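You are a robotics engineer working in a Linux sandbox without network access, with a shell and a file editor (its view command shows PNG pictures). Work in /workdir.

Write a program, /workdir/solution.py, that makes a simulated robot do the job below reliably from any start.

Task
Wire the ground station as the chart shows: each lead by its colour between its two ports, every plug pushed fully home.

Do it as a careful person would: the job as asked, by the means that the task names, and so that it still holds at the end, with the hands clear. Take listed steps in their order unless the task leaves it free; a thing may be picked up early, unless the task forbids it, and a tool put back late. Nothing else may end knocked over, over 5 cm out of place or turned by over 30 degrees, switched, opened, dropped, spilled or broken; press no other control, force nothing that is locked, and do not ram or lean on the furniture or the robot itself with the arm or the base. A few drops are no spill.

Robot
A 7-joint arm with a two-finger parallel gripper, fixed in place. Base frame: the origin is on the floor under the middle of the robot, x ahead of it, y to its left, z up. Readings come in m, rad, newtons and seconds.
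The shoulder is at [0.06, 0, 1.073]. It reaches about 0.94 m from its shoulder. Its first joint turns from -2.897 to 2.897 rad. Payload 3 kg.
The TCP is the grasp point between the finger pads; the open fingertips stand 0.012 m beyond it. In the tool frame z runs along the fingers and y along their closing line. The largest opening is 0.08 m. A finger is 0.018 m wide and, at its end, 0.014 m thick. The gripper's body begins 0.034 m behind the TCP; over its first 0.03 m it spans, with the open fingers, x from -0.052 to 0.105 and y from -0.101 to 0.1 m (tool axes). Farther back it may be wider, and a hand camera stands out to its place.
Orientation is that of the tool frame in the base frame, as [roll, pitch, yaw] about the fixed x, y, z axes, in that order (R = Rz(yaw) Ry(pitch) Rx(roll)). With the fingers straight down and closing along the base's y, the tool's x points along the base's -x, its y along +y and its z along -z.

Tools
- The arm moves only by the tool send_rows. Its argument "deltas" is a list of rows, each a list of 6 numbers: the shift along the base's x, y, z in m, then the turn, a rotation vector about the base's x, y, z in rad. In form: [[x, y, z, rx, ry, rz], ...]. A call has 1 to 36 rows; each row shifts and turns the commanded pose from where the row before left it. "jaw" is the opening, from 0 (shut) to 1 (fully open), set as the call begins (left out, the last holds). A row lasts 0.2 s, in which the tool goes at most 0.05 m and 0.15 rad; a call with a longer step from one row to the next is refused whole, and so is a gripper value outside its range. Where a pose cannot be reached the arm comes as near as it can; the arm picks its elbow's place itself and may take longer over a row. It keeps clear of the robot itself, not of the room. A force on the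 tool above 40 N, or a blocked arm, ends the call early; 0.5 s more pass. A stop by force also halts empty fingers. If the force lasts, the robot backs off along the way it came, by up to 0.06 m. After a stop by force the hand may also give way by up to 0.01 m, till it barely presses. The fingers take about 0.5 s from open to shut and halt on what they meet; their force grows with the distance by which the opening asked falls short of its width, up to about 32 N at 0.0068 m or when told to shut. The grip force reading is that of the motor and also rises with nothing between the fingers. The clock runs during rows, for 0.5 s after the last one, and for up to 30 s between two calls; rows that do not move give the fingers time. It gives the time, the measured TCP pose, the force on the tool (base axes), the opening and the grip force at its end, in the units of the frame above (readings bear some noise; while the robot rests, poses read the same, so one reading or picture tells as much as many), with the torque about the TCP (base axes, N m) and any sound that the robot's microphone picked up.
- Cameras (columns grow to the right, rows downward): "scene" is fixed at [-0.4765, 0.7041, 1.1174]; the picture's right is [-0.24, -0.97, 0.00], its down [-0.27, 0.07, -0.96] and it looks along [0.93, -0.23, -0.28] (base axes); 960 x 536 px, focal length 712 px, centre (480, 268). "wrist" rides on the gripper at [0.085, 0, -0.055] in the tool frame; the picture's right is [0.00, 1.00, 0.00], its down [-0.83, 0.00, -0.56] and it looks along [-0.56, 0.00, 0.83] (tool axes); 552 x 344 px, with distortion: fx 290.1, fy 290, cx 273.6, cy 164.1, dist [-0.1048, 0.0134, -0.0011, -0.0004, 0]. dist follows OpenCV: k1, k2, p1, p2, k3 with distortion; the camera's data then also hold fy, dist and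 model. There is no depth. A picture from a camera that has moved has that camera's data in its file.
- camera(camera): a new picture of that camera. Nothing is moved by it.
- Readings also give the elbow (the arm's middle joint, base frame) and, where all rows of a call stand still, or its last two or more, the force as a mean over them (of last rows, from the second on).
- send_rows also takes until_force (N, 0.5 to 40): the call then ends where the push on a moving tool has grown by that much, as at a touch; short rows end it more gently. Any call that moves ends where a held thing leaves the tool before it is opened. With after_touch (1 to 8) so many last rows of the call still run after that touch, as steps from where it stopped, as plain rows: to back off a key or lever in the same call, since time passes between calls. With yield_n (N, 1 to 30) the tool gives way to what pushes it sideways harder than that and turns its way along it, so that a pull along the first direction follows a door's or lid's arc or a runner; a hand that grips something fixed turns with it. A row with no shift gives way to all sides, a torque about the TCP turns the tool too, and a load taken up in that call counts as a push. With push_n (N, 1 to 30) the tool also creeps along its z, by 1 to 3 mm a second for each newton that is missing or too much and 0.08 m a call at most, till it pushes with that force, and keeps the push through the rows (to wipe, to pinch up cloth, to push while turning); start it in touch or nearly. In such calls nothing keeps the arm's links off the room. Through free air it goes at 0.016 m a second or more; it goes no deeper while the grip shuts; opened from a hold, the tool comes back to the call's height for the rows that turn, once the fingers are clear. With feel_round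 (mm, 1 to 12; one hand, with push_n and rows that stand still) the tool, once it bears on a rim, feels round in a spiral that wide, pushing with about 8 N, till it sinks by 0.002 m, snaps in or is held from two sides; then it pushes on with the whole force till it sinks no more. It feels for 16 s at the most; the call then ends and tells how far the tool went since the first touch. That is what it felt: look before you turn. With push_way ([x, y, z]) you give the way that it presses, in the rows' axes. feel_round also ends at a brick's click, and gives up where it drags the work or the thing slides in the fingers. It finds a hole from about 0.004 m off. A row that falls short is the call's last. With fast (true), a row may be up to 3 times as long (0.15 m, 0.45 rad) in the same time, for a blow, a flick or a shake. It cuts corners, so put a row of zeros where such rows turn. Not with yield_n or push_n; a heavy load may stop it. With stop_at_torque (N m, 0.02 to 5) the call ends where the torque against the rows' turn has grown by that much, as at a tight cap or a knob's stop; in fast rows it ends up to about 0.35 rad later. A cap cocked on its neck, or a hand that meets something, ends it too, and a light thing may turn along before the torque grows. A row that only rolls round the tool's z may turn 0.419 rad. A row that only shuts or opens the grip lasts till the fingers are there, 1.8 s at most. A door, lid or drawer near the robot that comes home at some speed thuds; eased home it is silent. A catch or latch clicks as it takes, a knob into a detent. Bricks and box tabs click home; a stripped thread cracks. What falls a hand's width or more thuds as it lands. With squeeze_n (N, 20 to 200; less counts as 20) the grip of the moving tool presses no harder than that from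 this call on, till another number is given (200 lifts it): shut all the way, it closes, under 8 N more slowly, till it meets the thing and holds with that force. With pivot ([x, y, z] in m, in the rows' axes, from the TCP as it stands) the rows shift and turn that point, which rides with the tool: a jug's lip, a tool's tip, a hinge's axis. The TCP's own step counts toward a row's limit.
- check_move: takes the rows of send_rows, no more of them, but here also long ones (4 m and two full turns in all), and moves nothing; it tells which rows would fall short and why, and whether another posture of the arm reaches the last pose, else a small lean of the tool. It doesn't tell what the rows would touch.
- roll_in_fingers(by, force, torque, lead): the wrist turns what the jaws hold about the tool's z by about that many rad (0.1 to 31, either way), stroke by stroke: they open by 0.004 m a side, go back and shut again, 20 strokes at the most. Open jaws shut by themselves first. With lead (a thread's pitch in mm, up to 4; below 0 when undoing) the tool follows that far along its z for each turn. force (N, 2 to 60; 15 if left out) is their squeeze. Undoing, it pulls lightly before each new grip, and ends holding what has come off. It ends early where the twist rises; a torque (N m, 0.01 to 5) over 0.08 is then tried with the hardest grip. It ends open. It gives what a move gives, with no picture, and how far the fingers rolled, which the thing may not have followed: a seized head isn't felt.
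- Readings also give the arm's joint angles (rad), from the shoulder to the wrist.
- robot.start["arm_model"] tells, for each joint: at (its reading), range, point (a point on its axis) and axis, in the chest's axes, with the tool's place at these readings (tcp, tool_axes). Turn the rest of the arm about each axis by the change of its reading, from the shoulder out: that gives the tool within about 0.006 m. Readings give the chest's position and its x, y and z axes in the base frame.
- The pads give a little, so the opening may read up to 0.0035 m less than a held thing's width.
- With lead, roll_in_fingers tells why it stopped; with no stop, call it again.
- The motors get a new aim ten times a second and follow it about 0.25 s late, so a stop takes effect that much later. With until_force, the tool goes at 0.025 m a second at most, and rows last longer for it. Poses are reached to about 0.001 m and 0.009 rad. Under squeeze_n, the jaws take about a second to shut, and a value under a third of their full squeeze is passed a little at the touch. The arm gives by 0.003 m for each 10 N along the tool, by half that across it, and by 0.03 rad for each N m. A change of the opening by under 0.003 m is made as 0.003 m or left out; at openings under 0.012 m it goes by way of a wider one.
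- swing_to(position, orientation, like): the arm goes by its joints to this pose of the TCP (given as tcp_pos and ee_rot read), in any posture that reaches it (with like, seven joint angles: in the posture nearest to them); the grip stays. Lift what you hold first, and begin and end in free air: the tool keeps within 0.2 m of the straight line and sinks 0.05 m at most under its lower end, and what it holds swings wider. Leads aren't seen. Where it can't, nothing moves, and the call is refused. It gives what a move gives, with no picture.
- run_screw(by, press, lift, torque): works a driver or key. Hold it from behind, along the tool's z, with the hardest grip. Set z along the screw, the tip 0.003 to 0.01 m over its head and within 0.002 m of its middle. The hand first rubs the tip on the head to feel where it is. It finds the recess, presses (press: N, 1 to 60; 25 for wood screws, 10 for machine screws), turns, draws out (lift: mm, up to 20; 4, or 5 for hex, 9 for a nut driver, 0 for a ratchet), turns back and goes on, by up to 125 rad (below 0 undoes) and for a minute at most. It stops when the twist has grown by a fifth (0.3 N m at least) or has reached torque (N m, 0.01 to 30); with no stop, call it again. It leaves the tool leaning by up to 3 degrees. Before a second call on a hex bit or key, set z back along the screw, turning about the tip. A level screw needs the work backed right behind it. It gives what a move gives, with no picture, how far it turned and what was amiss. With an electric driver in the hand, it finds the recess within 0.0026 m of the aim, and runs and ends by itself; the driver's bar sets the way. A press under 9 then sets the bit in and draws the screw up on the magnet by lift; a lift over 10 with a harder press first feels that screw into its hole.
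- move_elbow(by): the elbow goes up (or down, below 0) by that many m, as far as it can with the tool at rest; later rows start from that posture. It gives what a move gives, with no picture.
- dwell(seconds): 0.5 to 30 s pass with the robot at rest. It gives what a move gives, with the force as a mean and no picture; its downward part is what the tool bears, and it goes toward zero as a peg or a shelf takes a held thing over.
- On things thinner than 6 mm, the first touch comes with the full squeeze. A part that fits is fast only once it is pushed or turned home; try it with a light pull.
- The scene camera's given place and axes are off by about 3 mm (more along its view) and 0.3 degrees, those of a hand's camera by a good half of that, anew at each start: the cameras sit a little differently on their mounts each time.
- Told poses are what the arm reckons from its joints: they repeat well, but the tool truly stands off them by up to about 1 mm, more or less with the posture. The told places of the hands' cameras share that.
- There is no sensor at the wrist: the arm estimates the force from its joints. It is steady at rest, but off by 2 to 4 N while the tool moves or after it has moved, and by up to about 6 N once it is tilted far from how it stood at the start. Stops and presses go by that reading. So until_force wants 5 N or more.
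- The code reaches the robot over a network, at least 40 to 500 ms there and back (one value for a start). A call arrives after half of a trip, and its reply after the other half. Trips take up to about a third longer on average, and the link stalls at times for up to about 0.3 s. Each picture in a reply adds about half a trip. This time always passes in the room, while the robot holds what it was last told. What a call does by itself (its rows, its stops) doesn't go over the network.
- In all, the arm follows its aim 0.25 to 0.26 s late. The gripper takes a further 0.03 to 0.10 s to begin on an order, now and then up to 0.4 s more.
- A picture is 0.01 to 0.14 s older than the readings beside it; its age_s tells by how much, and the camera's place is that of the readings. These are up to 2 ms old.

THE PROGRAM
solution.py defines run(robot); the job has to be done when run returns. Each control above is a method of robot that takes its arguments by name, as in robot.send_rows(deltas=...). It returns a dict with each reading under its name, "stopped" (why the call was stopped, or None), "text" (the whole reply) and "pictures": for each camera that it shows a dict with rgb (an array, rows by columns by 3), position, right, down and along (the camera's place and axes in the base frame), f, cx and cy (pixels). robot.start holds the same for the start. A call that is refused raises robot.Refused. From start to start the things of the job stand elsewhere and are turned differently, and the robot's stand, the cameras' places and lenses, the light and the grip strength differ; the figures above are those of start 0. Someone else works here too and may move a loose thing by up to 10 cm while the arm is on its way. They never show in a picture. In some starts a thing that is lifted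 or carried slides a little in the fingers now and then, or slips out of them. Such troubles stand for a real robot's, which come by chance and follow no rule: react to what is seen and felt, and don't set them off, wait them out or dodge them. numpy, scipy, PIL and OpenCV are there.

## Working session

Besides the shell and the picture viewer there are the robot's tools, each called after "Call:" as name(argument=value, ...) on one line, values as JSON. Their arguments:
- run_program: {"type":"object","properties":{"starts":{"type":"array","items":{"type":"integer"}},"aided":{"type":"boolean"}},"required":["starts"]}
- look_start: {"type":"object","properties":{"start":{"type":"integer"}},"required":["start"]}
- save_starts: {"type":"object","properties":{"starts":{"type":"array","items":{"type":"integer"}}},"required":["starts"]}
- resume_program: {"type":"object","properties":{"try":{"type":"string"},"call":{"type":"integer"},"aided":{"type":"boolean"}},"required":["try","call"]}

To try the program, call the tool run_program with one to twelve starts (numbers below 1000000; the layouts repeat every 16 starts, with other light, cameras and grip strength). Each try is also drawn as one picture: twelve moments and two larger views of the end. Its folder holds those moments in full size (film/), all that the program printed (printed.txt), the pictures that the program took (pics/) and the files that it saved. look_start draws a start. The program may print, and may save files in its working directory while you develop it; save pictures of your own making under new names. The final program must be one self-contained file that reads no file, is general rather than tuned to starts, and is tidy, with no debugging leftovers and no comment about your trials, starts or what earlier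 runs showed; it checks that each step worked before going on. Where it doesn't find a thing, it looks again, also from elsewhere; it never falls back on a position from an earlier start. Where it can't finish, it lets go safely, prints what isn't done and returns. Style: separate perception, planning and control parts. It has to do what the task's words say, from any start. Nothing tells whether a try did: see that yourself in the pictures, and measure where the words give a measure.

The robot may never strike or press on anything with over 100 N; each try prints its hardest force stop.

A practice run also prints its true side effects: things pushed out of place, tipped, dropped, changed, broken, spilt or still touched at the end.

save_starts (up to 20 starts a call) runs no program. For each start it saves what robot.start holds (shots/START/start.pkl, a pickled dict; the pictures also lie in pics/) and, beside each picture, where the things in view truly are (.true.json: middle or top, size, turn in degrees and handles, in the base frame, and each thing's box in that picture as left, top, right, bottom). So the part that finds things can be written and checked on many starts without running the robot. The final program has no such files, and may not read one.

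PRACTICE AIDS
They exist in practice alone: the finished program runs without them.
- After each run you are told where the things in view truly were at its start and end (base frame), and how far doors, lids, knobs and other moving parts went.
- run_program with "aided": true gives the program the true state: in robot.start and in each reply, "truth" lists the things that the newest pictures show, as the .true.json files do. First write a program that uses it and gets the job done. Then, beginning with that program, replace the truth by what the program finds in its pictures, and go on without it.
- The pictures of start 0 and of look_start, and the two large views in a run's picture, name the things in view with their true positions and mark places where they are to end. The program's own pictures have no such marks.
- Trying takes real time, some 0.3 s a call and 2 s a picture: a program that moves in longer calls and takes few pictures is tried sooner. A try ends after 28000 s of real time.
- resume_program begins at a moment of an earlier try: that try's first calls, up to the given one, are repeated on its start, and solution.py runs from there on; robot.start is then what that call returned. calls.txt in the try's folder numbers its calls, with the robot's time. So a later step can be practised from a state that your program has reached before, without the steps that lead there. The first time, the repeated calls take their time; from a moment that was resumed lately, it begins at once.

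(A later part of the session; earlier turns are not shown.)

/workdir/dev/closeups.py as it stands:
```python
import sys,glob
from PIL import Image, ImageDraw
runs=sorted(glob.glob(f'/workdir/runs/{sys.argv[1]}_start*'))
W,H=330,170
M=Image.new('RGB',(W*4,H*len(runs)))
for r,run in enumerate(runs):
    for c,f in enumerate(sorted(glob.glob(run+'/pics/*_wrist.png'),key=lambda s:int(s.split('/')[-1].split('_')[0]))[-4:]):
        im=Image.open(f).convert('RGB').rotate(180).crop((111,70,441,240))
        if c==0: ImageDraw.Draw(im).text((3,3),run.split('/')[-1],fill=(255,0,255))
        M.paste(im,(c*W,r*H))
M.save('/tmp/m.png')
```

```bash
cd /workdir; md5sum solution.py; python3 dev/closeups.py 061; python3 dev/steps.py 061
```

```text
30b8af4b25fdc348a2993d2ca19d1a90  solution.py
304 14 R11@037 R14@062 W12@091 W15@117 G24@145 G26@181 Y25@219 Y26@256 B25@293 B23@330 W32@364 W22@408 R23@440 R24@474 7
305 14 R13@037 R14@065 W13@094 W14@121 G24@148 G22@184 Y27@218 Y23@258 B26@292 B26@330 W30@366 W24@408 R24@442 R24@477 7
306 13 R15@040 W12@071 W15@097 G26@126 G27@164 Y25@204 Y24@240 B25@276 B27@312 W29@350 W25@391 R30@426 R26@467 7
307 13 R13@038 R14@066 W17@095 G29@128 G24@171 Y22@206 Y23@240 B26@274 B26@311 W29@348 W22@389 R27@421 R24@458 7
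308 13 R11@040 R15@066 W19@096 G27@130 G26@170 Y25@208 Y23@245 B22@279 B26@313 W34@350 W25@396 R31@431 R22@473 7
309 14 R12@039 R16@067 W11@099 W14@123 G30@150 G23@193 Y23@228 Y25@262 B25@298 B24@334 W27@369 W24@408 R26@442 R26@478 7
310 14 R12@039 R14@067 W17@095 W14@127 G23@154 G26@189 Y35@227 Y24@274 B26@309 B25@346 W28@382 W25@422 R23@457 R22@490 7
311 16 R12@039 R14@067 W14@096 W14@124 G25@151 G9@188 [15]G27@268 G22@307 Y30@340 Y23@381 B27@414 [15]B24@505 W32@539 W25@581 R29@616 R24@656 7
```

View /tmp/m.png

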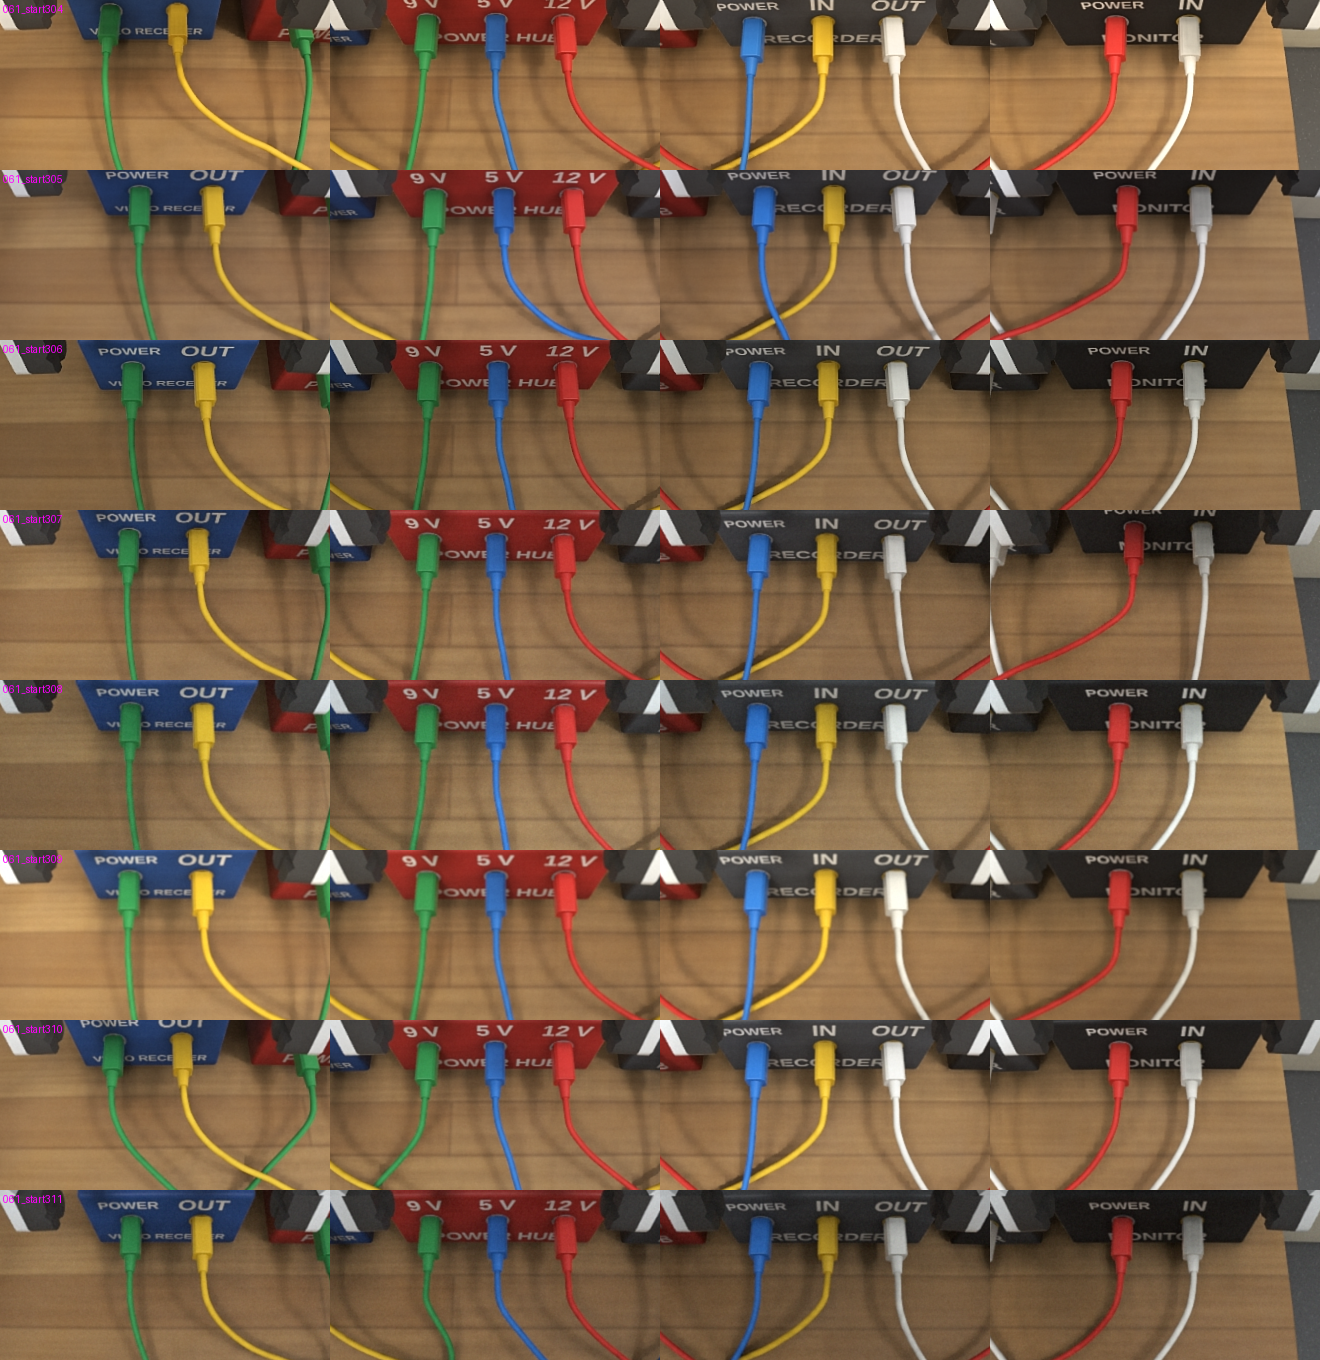

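View /workdir/runs/061_start311/film.png

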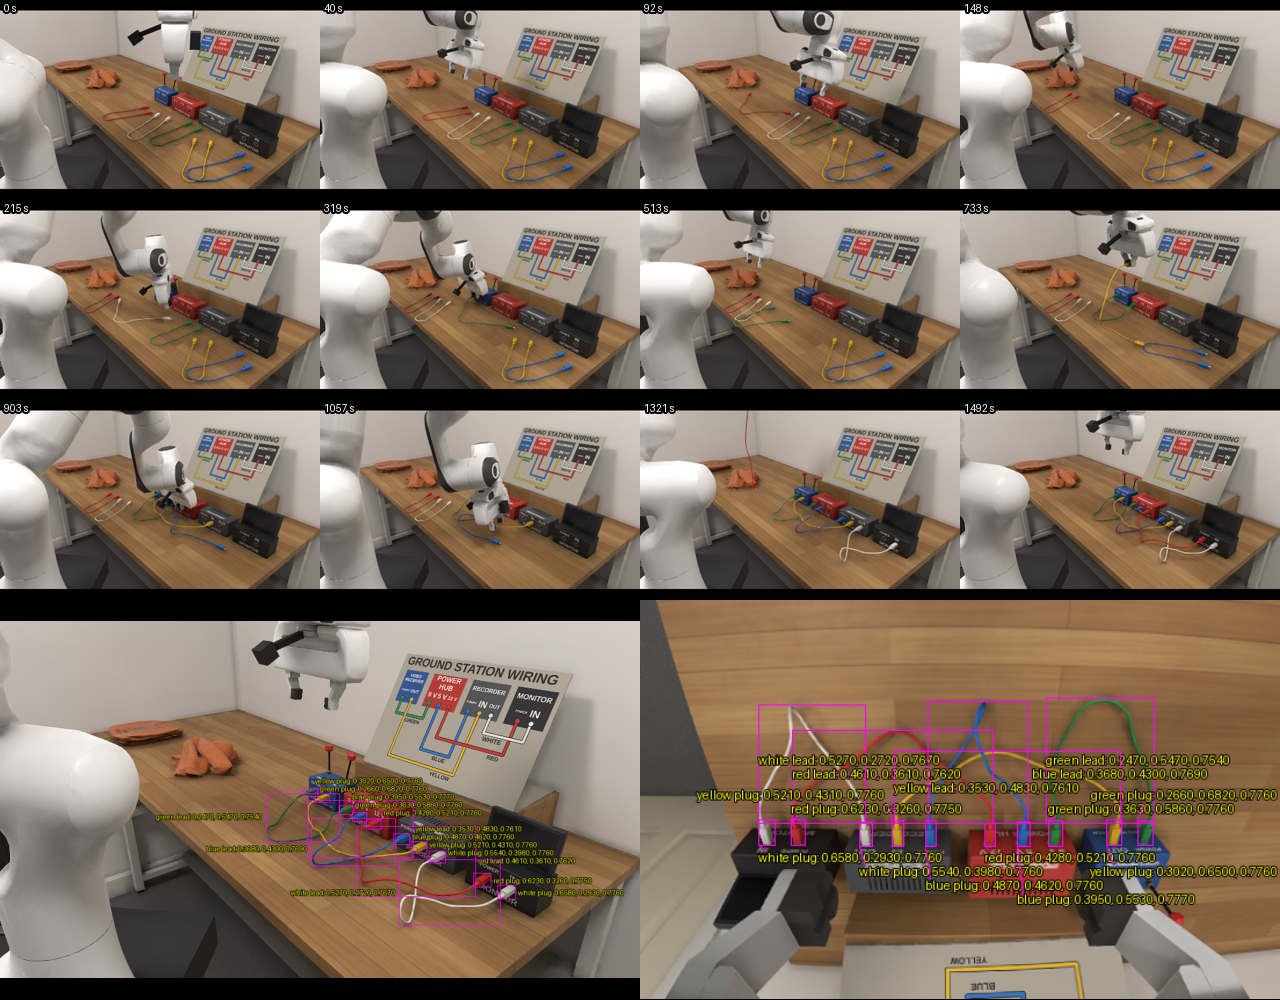

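Call:
run_program(starts=[312,313,314,315,316,317,318,319])

```text
start 312: the program ran to its end; ended at 978 s after 484 calls; force stops 0; side effects: none; picture: runs/062_start312/film.png
truly, at the start (base frame, m): red lead middle [0.433, 0.198, 0.743]; red plug middle [0.556, 0.188, 0.746], turned -109.0 degrees; red plug middle [0.537, 0.131, 0.746], turned -109.0 degrees; white lead middle [0.513, 0.036, 0.743]; white plug middle [0.631, 0.079, 0.746], turned -84.0 degrees; white plug middle [0.637, 0.019, 0.746], turned -84.0 degrees; green lead middle [0.442, -0.085, 0.743]; green plug middle [0.564, -0.069, 0.746], turned -96.0 degrees; green plug middle [0.558, -0.129, 0.746], turned -96.0 degrees; yellow lead middle [0.426, -0.25, 0.744]; yellow plug middle [0.543, -0.203, 0.746], turned -83.0 degrees; yellow plug middle [0.549, -0.255, 0.746], turned -77.0 degrees; blue lead middle [0.43, -0.307, 0.744]; blue plug middle [0.553, -0.332, 0.746], turned -114.0 degrees; blue plug middle [0.523, -0.383, 0.746], turned -117.0 degrees; wiring chart middle [0.924, -0.03, 0.963], turned -91.0 degrees
truly, at the end (base frame, m): red lead middle [0.576, -0.173, 0.76]; red plug middle [0.671, -0.034, 0.776], turned -90.0 degrees; red plug middle [0.671, -0.31, 0.776], turned -90.0 degrees; white lead middle [0.557, -0.288, 0.756]; white plug middle [0.673, -0.21, 0.776], turned -90.0 degrees; white plug middle [0.673, -0.358, 0.776], turned -90.0 degrees; green lead middle [0.556, 0.126, 0.756]; green plug middle [0.671, 0.194, 0.776], turned -90.0 degrees; green plug middle [0.671, 0.058, 0.776], turned -90.0 degrees; yellow lead middle [0.589, -0.009, 0.765]; yellow plug middle [0.673, -0.164, 0.776], turned 90.0 degrees; yellow plug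 middle [0.673, 0.146, 0.776], turned -90.0 degrees; blue lead middle [0.555, -0.049, 0.763]; blue plug middle [0.671, 0.012, 0.776], turned -124.0 degrees; blue plug middle [0.671, -0.118, 0.776], turned -90.0 degrees
All five leads are wired as the chart shows.

start 313: the program ran to its end; ended at 1067 s after 471 calls; force stops 0; side effects: none; picture: runs/062_start313/film.png
truly, at the start (base frame, m): red lead middle [0.13, 0.485, 0.743]; red plug middle [0.157, 0.606, 0.746], turned -25.0 degrees; red plug middle [0.209, 0.578, 0.746], turned -29.0 degrees; white lead middle [0.231, 0.497, 0.743]; white plug middle [0.293, 0.606, 0.746], turned -39.0 degrees; white plug middle [0.337, 0.565, 0.746], turned -45.0 degrees; green lead middle [0.299, 0.387, 0.743]; green plug middle [0.372, 0.486, 0.746], turned -51.0 degrees; green plug middle [0.41, 0.44, 0.746], turned -51.0 degrees; yellow lead middle [0.225, 0.294, 0.741]; yellow plug middle [0.297, 0.397, 0.747], turned -48.0 degrees; yellow plug middle [0.336, 0.352, 0.746], turned -49.0 degrees; blue lead middle [0.385, 0.156, 0.742]; blue plug middle [0.453, 0.259, 0.746], turned -48.0 degrees; blue plug middle [0.494, 0.214, 0.746], turned -48.0 degrees
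truly, at the end (base frame, m): red lead middle [0.425, 0.397, 0.766]; red plug middle [0.587, 0.361, 0.776], turned -45.0 degrees; red plug middle [0.392, 0.556, 0.776], turned 165.0 degrees; white lead middle [0.491, 0.297, 0.756]; white plug middle [0.518, 0.433, 0.776], turned -45.0 degrees; white plug middle [0.623, 0.329, 0.776], turned -45.0 degrees; green lead middle [0.196, 0.591, 0.754]; green plug middle [0.231, 0.717, 0.776], turned -45.0 degrees; green plug middle [0.327, 0.621, 0.775], turned -45.0 degrees; yellow lead middle [0.317, 0.515, 0.758]; yellow plug middle [0.267, 0.685, 0.776], turned -45.0 degrees; yellow plug middle [0.486, 0.466, 0.776], turned -45.0 degrees; blue lead middle [0.323, 0.463, 0.756]; blue plug middle [0.36, 0.589, 0.776], turned -45.0 degrees; blue plug middle [0.452, 0.497, 0.776], turned -45.0 degrees
All five leads are wired as the chart shows.

start 314: the program ran to its end; ended at 925 s after 479 calls; force stops 0; side effects: none; picture: runs/062_start314/film.png
truly, at the start (base frame, m): red lead middle [0.125, 0.749, 0.743]; red plug middle [0.223, 0.825, 0.746], turned -67.0 degrees; red plug middle [0.247, 0.77, 0.746], turned -67.0 degrees; white lead middle [0.332, 0.513, 0.745]; white plug middle [0.343, 0.639, 0.746], turned -17.0 degrees; white plug middle [0.399, 0.617, 0.746], turned -18.0 degrees; green lead middle [0.358, 0.466, 0.743]; green plug middle [0.448, 0.55, 0.746], turned -58.0 degrees; green plug middle [0.477, 0.497, 0.746], turned -63.0 degrees; yellow lead middle [0.439, 0.364, 0.743]; yellow plug middle [0.53, 0.45, 0.746], turned -60.0 degrees; yellow plug middle [0.56, 0.398, 0.746], turned -60.0 degrees; blue lead middle [0.5, 0.273, 0.743]; blue plug middle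 [0.597, 0.349, 0.746], turned -66.0 degrees; blue plug middle [0.621, 0.294, 0.746], turned -66.0 degrees
truly, at the end (base frame, m): red lead middle [0.499, 0.465, 0.765]; red plug middle [0.658, 0.432, 0.775], turned -45.0 degrees; red plug middle [0.463, 0.627, 0.776], turned -45.0 degrees; white lead middle [0.563, 0.378, 0.767]; white plug middle [0.694, 0.399, 0.776], turned -45.0 degrees; white plug middle [0.589, 0.504, 0.776], turned 22.0 degrees; green lead middle [0.269, 0.659, 0.755]; green plug middle [0.302, 0.788, 0.776], turned -45.0 degrees; green plug middle [0.398, 0.692, 0.776], turned -45.0 degrees; yellow lead middle [0.386, 0.586, 0.758]; yellow plug middle [0.337, 0.756, 0.776], turned -45.0 degrees; yellow plug middle [0.556, 0.537, 0.776], turned -45.0 degrees; blue lead middle [0.397, 0.53, 0.757]; blue plug middle [0.43, 0.66, 0.776], turned -45.0 degrees; blue plug middle [0.522, 0.568, 0.776], turned -45.0 degrees
All five leads are wired as the chart shows.

start 315: the program ran to its end; ended at 1035 s after 513 calls; force stops 0; side effects: none; picture: runs/062_start315/film.png
truly, at the start (base frame, m): red lead middle [0.137, 0.588, 0.743]; red plug middle [0.208, 0.689, 0.746], turned -49.0 degrees; red plug middle [0.247, 0.644, 0.746], turned -49.0 degrees; white lead middle [0.337, 0.478, 0.743]; white plug middle [0.402, 0.585, 0.746], turned -45.0 degrees; white plug middle [0.445, 0.543, 0.746], turned -45.0 degrees; green lead middle [0.352, 0.448, 0.743]; green plug middle [0.415, 0.554, 0.746], turned -45.0 degrees; green plug middle [0.457, 0.511, 0.746], turned -46.0 degrees; yellow lead middle [0.371, 0.335, 0.743]; yellow plug middle [0.422, 0.45, 0.746], turned -38.0 degrees; yellow plug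 middle [0.469, 0.413, 0.746], turned -38.0 degrees; blue lead middle [0.498, 0.382, 0.743]; blue plug middle [0.538, 0.501, 0.746], turned -38.0 degrees; blue plug middle [0.585, 0.464, 0.746], turned -38.0 degrees
truly, at the end (base frame, m): red lead middle [0.499, 0.466, 0.766]; red plug middle [0.658, 0.432, 0.776], turned -45.0 degrees; red plug middle [0.463, 0.627, 0.775], turned -44.0 degrees; white lead middle [0.563, 0.376, 0.769]; white plug middle [0.694, 0.4, 0.776], turned -45.0 degrees; white plug middle [0.589, 0.504, 0.776], turned 94.0 degrees; green lead middle [0.268, 0.66, 0.756]; green plug middle [0.302, 0.788, 0.776], turned -45.0 degrees; green plug middle [0.398, 0.692, 0.776], turned -45.0 degrees; yellow lead middle [0.385, 0.587, 0.758]; yellow plug middle [0.337, 0.756, 0.776], turned -45.0 degrees; yellow plug middle [0.556, 0.537, 0.776], turned -45.0 degrees; blue lead middle [0.402, 0.526, 0.756]; blue plug middle [0.43, 0.66, 0.776], turned -45.0 degrees; blue plug middle [0.522, 0.568, 0.776], turned -45.0 degrees
All five leads are wired as the chart shows.

start 316: the program ran to its end; ended at 1098 s after 481 calls; force stops 0; side effects: none; picture: runs/062_start316/film.png
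truly, at the start (base frame, m): red lead middle [0.148, 0.615, 0.743]; red plug middle [0.178, 0.734, 0.746], turned -28.0 degrees; red plug middle [0.231, 0.706, 0.746], turned -28.0 degrees; white lead middle [0.225, 0.484, 0.743]; white plug middle [0.257, 0.605, 0.746], turned -29.0 degrees; white plug middle [0.31, 0.577, 0.746], turned -29.0 degrees; green lead middle [0.359, 0.436, 0.743]; green plug middle [0.381, 0.557, 0.746], turned -28.0 degrees; green plug middle [0.434, 0.528, 0.746], turned -28.0 degrees; yellow lead middle [0.334, 0.327, 0.743]; yellow plug middle [0.391, 0.438, 0.746], turned -41.0 degrees; yellow plug middle [0.436, 0.399, 0.746], turned -41.0 degrees; blue lead middle [0.45, 0.2, 0.743]; blue plug middle [0.485, 0.318, 0.746], turned -31.0 degrees; blue plug middle [0.537, 0.287, 0.746], turned -31.0 degrees
truly, at the end (base frame, m): red lead middle [0.433, 0.462, 0.764]; red plug middle [0.587, 0.432, 0.776], turned -45.0 degrees; red plug middle [0.392, 0.627, 0.776], turned -45.0 degrees; white lead middle [0.492, 0.378, 0.767]; white plug middle [0.623, 0.4, 0.776], turned -45.0 degrees; white plug middle [0.518, 0.504, 0.776], turned -26.0 degrees; green lead middle [0.209, 0.658, 0.772]; green plug middle [0.327, 0.692, 0.776], turned 135.0 degrees; green plug middle [0.231, 0.788, 0.776], turned -45.0 degrees; yellow lead middle [0.315, 0.587, 0.758]; yellow plug middle [0.267, 0.756, 0.776], turned -45.0 degrees; yellow plug middle [0.486, 0.537, 0.776], turned -45.0 degrees; blue lead middle [0.325, 0.531, 0.757]; blue plug middle [0.36, 0.659, 0.776], turned -45.0 degrees; blue plug middle [0.452, 0.568, 0.776], turned -45.0 degrees
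All five leads are wired as the chart shows.

start 317: the program ran to its end; ended at 951 s after 464 calls; force stops 0; side effects: none; picture: runs/062_start317/film.png
truly, at the start (base frame, m): red lead middle [0.189, 0.699, 0.743]; red plug middle [0.271, 0.791, 0.746], turned -56.0 degrees; red plug middle [0.305, 0.741, 0.746], turned -56.0 degrees; white lead middle [0.301, 0.552, 0.743]; white plug middle [0.382, 0.647, 0.746], turned -55.0 degrees; white plug middle [0.417, 0.598, 0.746], turned -55.0 degrees; green lead middle [0.378, 0.425, 0.743]; green plug middle [0.444, 0.529, 0.746], turned -47.0 degrees; green plug middle [0.485, 0.485, 0.746], turned -47.0 degrees; yellow lead middle [0.516, 0.301, 0.743]; yellow plug middle [0.555, 0.42, 0.746], turned -32.0 degrees; yellow plug middle [0.606, 0.388, 0.746], turned -32.0 degrees; blue lead middle [0.567, 0.209, 0.743]; blue plug middle [0.643, 0.306, 0.746], turned -52.0 degrees; blue plug middle [0.68, 0.259, 0.746], turned -52.0 degrees
truly, at the end (base frame, m): red lead middle [0.535, 0.434, 0.767]; red plug middle [0.693, 0.397, 0.776], turned -45.0 degrees; red plug middle [0.498, 0.591, 0.776], turned -45.0 degrees; white lead middle [0.598, 0.342, 0.768]; white plug middle [0.729, 0.364, 0.776], turned -45.0 degrees; white plug middle [0.624, 0.469, 0.776], turned 131.0 degrees; green lead middle [0.303, 0.625, 0.756]; green plug middle [0.337, 0.753, 0.776], turned -45.0 degrees; green plug middle [0.433, 0.657, 0.776], turned -45.0 degrees; yellow lead middle [0.421, 0.552, 0.759]; yellow plug middle [0.373, 0.72, 0.776], turned -45.0 degrees; yellow plug middle [0.592, 0.501, 0.776], turned -45.0 degrees; blue lead middle [0.432, 0.495, 0.756]; blue plug middle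 [0.466, 0.624, 0.776], turned -45.0 degrees; blue plug middle [0.558, 0.532, 0.776], turned -45.0 degrees
All five leads are wired as the chart shows.

start 318: the program ran to its end; ended at 953 s after 474 calls; force stops 0; side effects: none; picture: runs/062_start318/film.png
truly, at the start (base frame, m): red lead middle [0.175, 0.479, 0.745]; red plug middle [0.198, 0.6, 0.746], turned -26.0 degrees; red plug middle [0.249, 0.577, 0.747], turned -23.0 degrees; white lead middle [0.202, 0.455, 0.744]; white plug middle [0.308, 0.522, 0.746], turned -72.0 degrees; white plug middle [0.327, 0.465, 0.746], turned -67.0 degrees; green lead middle [0.362, 0.268, 0.743]; green plug middle [0.361, 0.392, 0.746], turned -14.0 degrees; green plug middle [0.419, 0.377, 0.746], turned -14.0 degrees; yellow lead middle [0.486, 0.204, 0.744]; yellow plug middle [0.466, 0.329, 0.746], turned -6.0 degrees; yellow plug middle [0.526, 0.321, 0.746], turned -7.0 degrees; blue lead middle [0.471, 0.185, 0.745]; blue plug middle [0.579, 0.244, 0.747], turned -76.0 degrees; blue plug middle [0.595, 0.186, 0.746], turned -76.0 degrees
truly, at the end (base frame, m): red lead middle [0.496, 0.325, 0.765]; red plug middle [0.658, 0.29, 0.776], turned -45.0 degrees; red plug middle [0.463, 0.485, 0.776], turned -87.0 degrees; white lead middle [0.566, 0.234, 0.755]; white plug middle [0.589, 0.363, 0.776], turned -45.0 degrees; white plug middle [0.694, 0.258, 0.776], turned -45.0 degrees; green lead middle [0.267, 0.519, 0.757]; green plug middle [0.302, 0.647, 0.776], turned -45.0 degrees; green plug middle [0.398, 0.551, 0.776], turned -45.0 degrees; yellow lead middle [0.388, 0.447, 0.768]; yellow plug middle [0.556, 0.395, 0.776], turned 135.0 degrees; yellow plug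 middle [0.337, 0.614, 0.776], turned -45.0 degrees; blue lead middle [0.401, 0.388, 0.767]; blue plug middle [0.431, 0.518, 0.776], turned 135.0 degrees; blue plug middle [0.522, 0.426, 0.776], turned -45.0 degrees
All five leads are wired as the chart shows.

start 319: the program ran to its end; ended at 1143 s after 476 calls; force stops 1, the hardest at 40 N; side effects: none; picture: runs/062_start319/film.png
truly, at the start (base frame, m): red lead middle [-0.001, 0.594, 0.743]; red plug middle [0.107, 0.652, 0.746], turned -76.0 degrees; red plug middle [0.122, 0.594, 0.746], turned -76.0 degrees; white lead middle [0.188, 0.434, 0.743]; white plug middle [0.264, 0.534, 0.746], turned -51.0 degrees; white plug middle [0.302, 0.487, 0.746], turned -51.0 degrees; green lead middle [0.236, 0.3, 0.745]; green plug middle [0.286, 0.414, 0.747], turned -34.0 degrees; green plug middle [0.327, 0.381, 0.749], turned -36.0 degrees; yellow lead middle [0.288, 0.351, 0.743]; yellow plug middle [0.397, 0.414, 0.746], turned -74.0 degrees; yellow plug middle [0.413, 0.356, 0.746], turned -74.0 degrees; blue lead middle [0.402, 0.239, 0.743]; blue plug middle [0.479, 0.335, 0.746], turned -53.0 degrees; blue plug middle [0.515, 0.287, 0.746], turned -53.0 degrees
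truly, at the end (base frame, m): red lead middle [0.393, 0.363, 0.767]; red plug middle [0.552, 0.326, 0.776], turned -45.0 degrees; red plug middle [0.357, 0.521, 0.776], turned -45.0 degrees; white lead middle [0.457, 0.271, 0.767]; white plug middle [0.587, 0.294, 0.776], turned -45.0 degrees; white plug middle [0.483, 0.398, 0.776], turned -158.0 degrees; green lead middle [0.161, 0.555, 0.755]; green plug middle [0.196, 0.682, 0.776], turned -45.0 degrees; green plug middle [0.292, 0.586, 0.776], turned -45.0 degrees; yellow lead middle [0.282, 0.479, 0.759]; yellow plug middle [0.231, 0.65, 0.776], turned -45.0 degrees; yellow plug middle [0.45, 0.431, 0.776], turned -45.0 degrees; blue lead middle [0.29, 0.424, 0.756]; blue plug middle [0.324, 0.553, 0.776], turned -45.0 degrees; blue plug middle [0.415, 0.46, 0.775], turned -45.0 degrees
All five leads are wired as the chart shows.
```

```bash
cd /workdir; python3 dev/closeups.py 062; python3 dev/steps.py 062; grep -v "send_rows$\|camera$" runs/062_start319/calls.txt | head; python3 - <<'E'
import glob
from PIL import Image, ImageDraw
items=[('062_start319',-2),('056_start303',-2),('062_start319',-1),('056_start303',-1),('062_start319',-3),('056_start303',-3)]
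M=Image.new('RGB',(1440,1080))
for k,(r,i) in enumerate(items):
    f=sorted(glob.glob(f'runs/{r}/pics/*_wrist.png'),key=lambda s:int(s.split('/')[-1].split('_')[0]))[i]
    im=Image.open(f).convert('RGB').rotate(180).crop((190,70,370,160)).resize((720,360),Image.LANCZOS)
    ImageDraw.Draw(im).text((3,3),r,fill=(255,0,255))
    M.paste(im,((k%2)*720,(k//2)*360))
M.save('/tmp/z.png')
E
```

```text
312 14 R12@038 R14@064 W14@093 W14@121 G21@148 G24@181 Y30@217 Y25@259 B27@295 B22@334 W31@366 W23@409 R32@442 R27@485 7
313 13 R15@041 W11@073 W15@097 G30@125 G26@170 Y27@207 Y26@246 B22@283 B25@316 W28@352 W27@392 R30@429 R28@470 7
314 14 R11@037 R13@062 W16@090 W14@122 G27@149 G26@188 Y24@226 Y29@261 B25@301 B23@338 W27@371 W26@410 R26@446 R24@483 7
315 15 B16@038 R13@071 R14@097 W18@125 G27@156 G21@195 Y24@228 Y23@263 B26@297 B22@334 W29@366 W33@407 W23@451 R22@484 R25@516 7
316 14 R12@039 R16@067 W12@098 W14@123 B31@149 G26@195 Y26@232 Y28@270 B25@309 B27@346 W26@383 W23@421 R23@454 R24@488 7
317 14 R11@038 R14@064 W12@093 W15@119 G22@147 G26@181 Y24@219 Y22@255 B22@288 B22@322 W31@354 W26@397 R23@434 R26@467 7
318 13 R16@040 W14@073 W15@100 G22@128 G25@163 Y31@200 Y27@244 B27@283 B26@321 W27@358 W27@396 R31@433 R25@476 7
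319 14 R11@042 R15@070 W12@100 W15@126 G30@154 G26@197 Y21@235 Y25@267 B24@304 B22@339 W29@372 W28@412 R27@451 R21@488 7
21 39.7 s swing_to
62 144.8 s move_elbow
106 261.9 s move_elbow
131 344.9 s move_elbow
134 360.7 s move_elbow
235 578.4 s move_elbow
332 795.0 s move_elbow
371 906.0 s move_elbow
```

View /tmp/m.png

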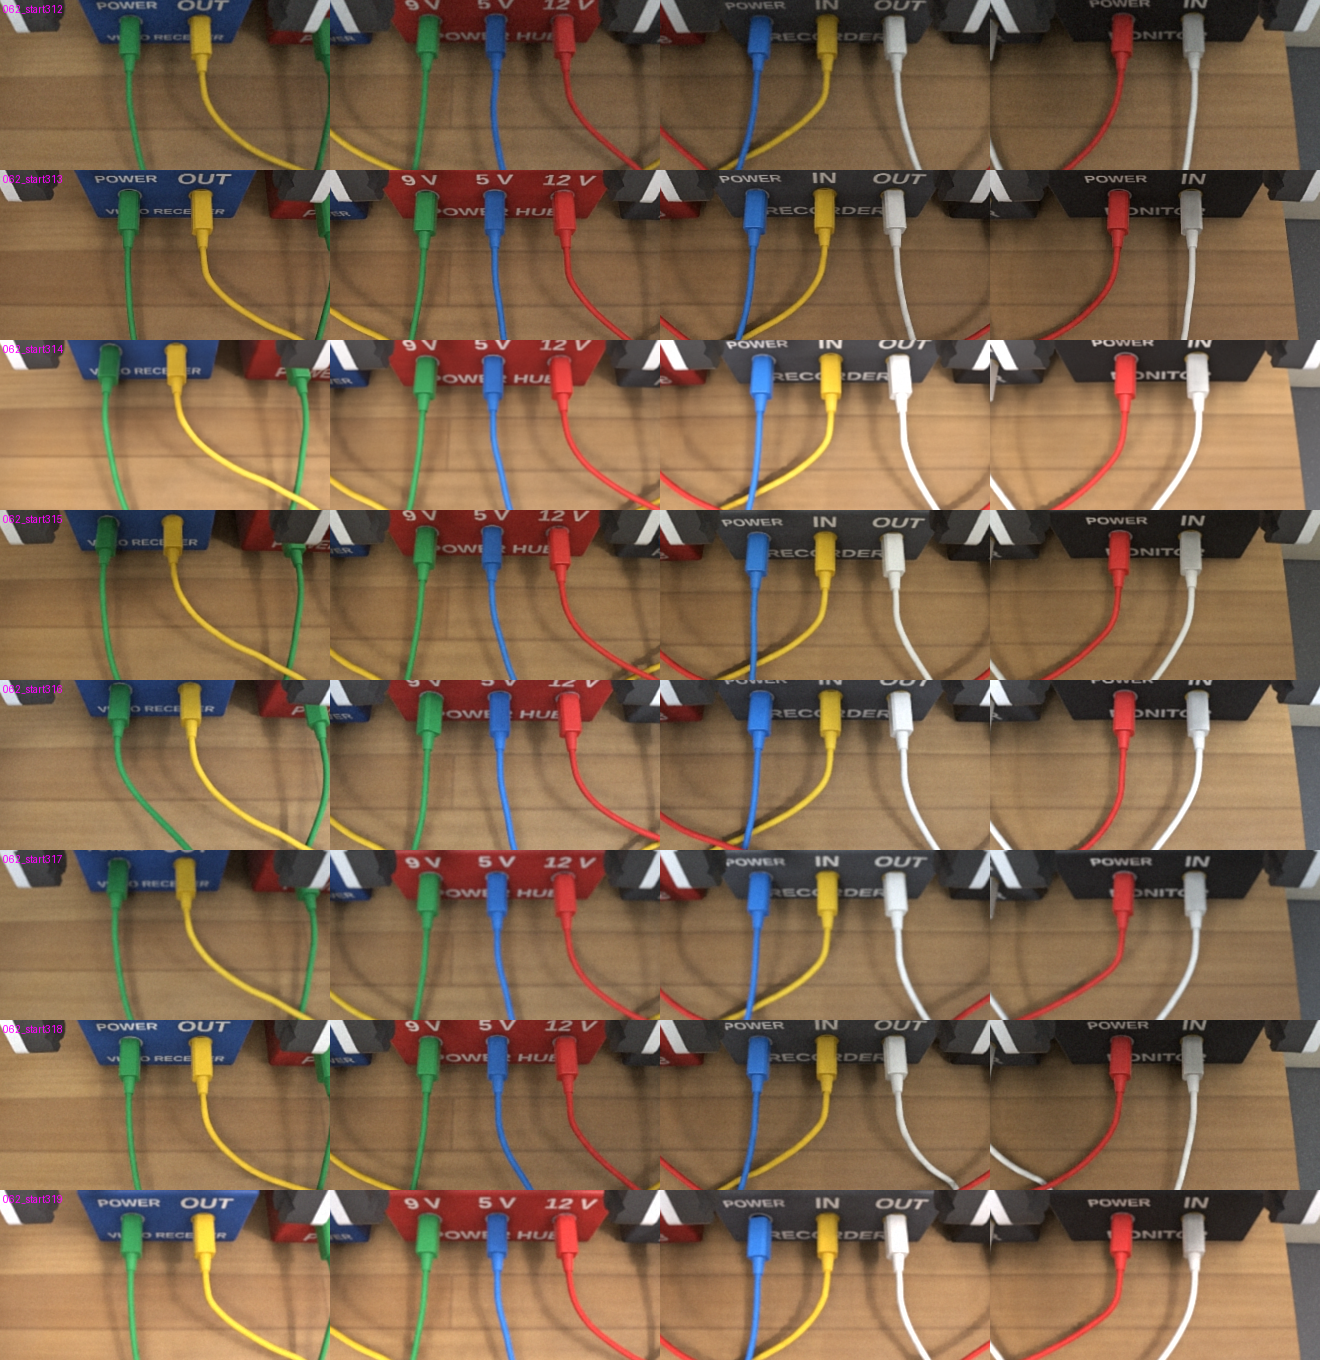

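View /tmp/z.png

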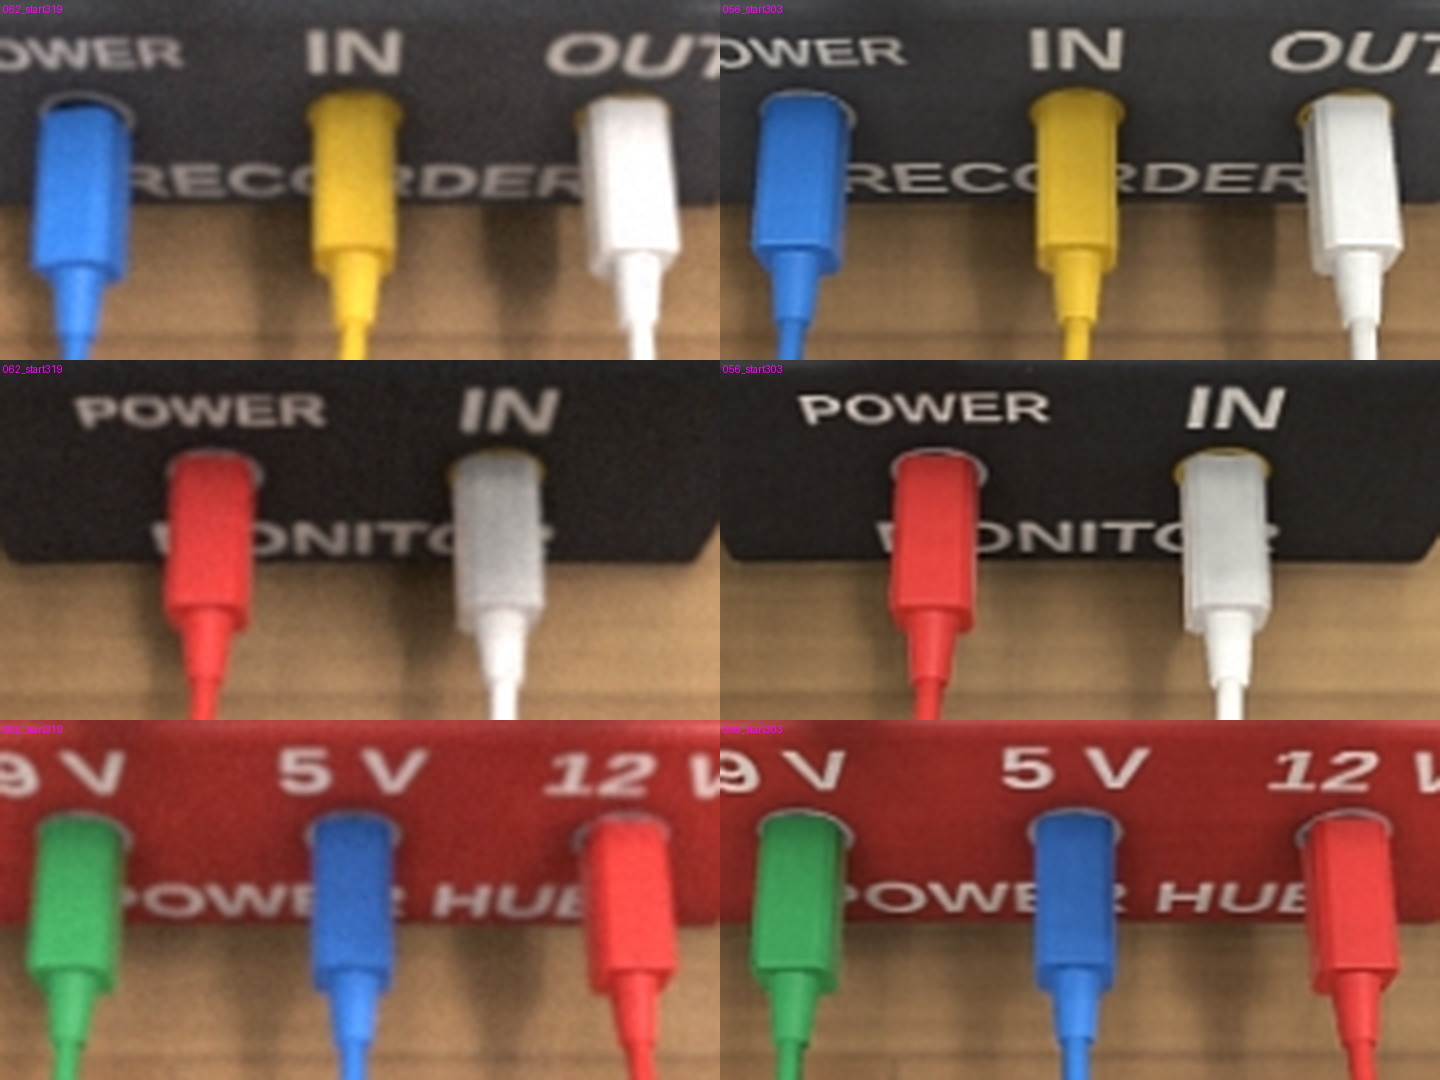

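```bash
cd /workdir && md5sum solution.py old/final_061.py && ls && wc -l src/* solution.py
```

```text
30b8af4b25fdc348a2993d2ca19d1a90  solution.py
30b8af4b25fdc348a2993d2ca19d1a90  old/final_061.py
build.sh
dev
old
pics
runs
shots
solution.py
src
start0
   194 src/a_base.py
   231 src/b_station.py
    84 src/c_chart.py
   312 src/d_leads.py
   433 src/e_plan.py
   130 src/f_arm.py
   414 src/g_job.py
  1770 solution.py
  3568 total
```

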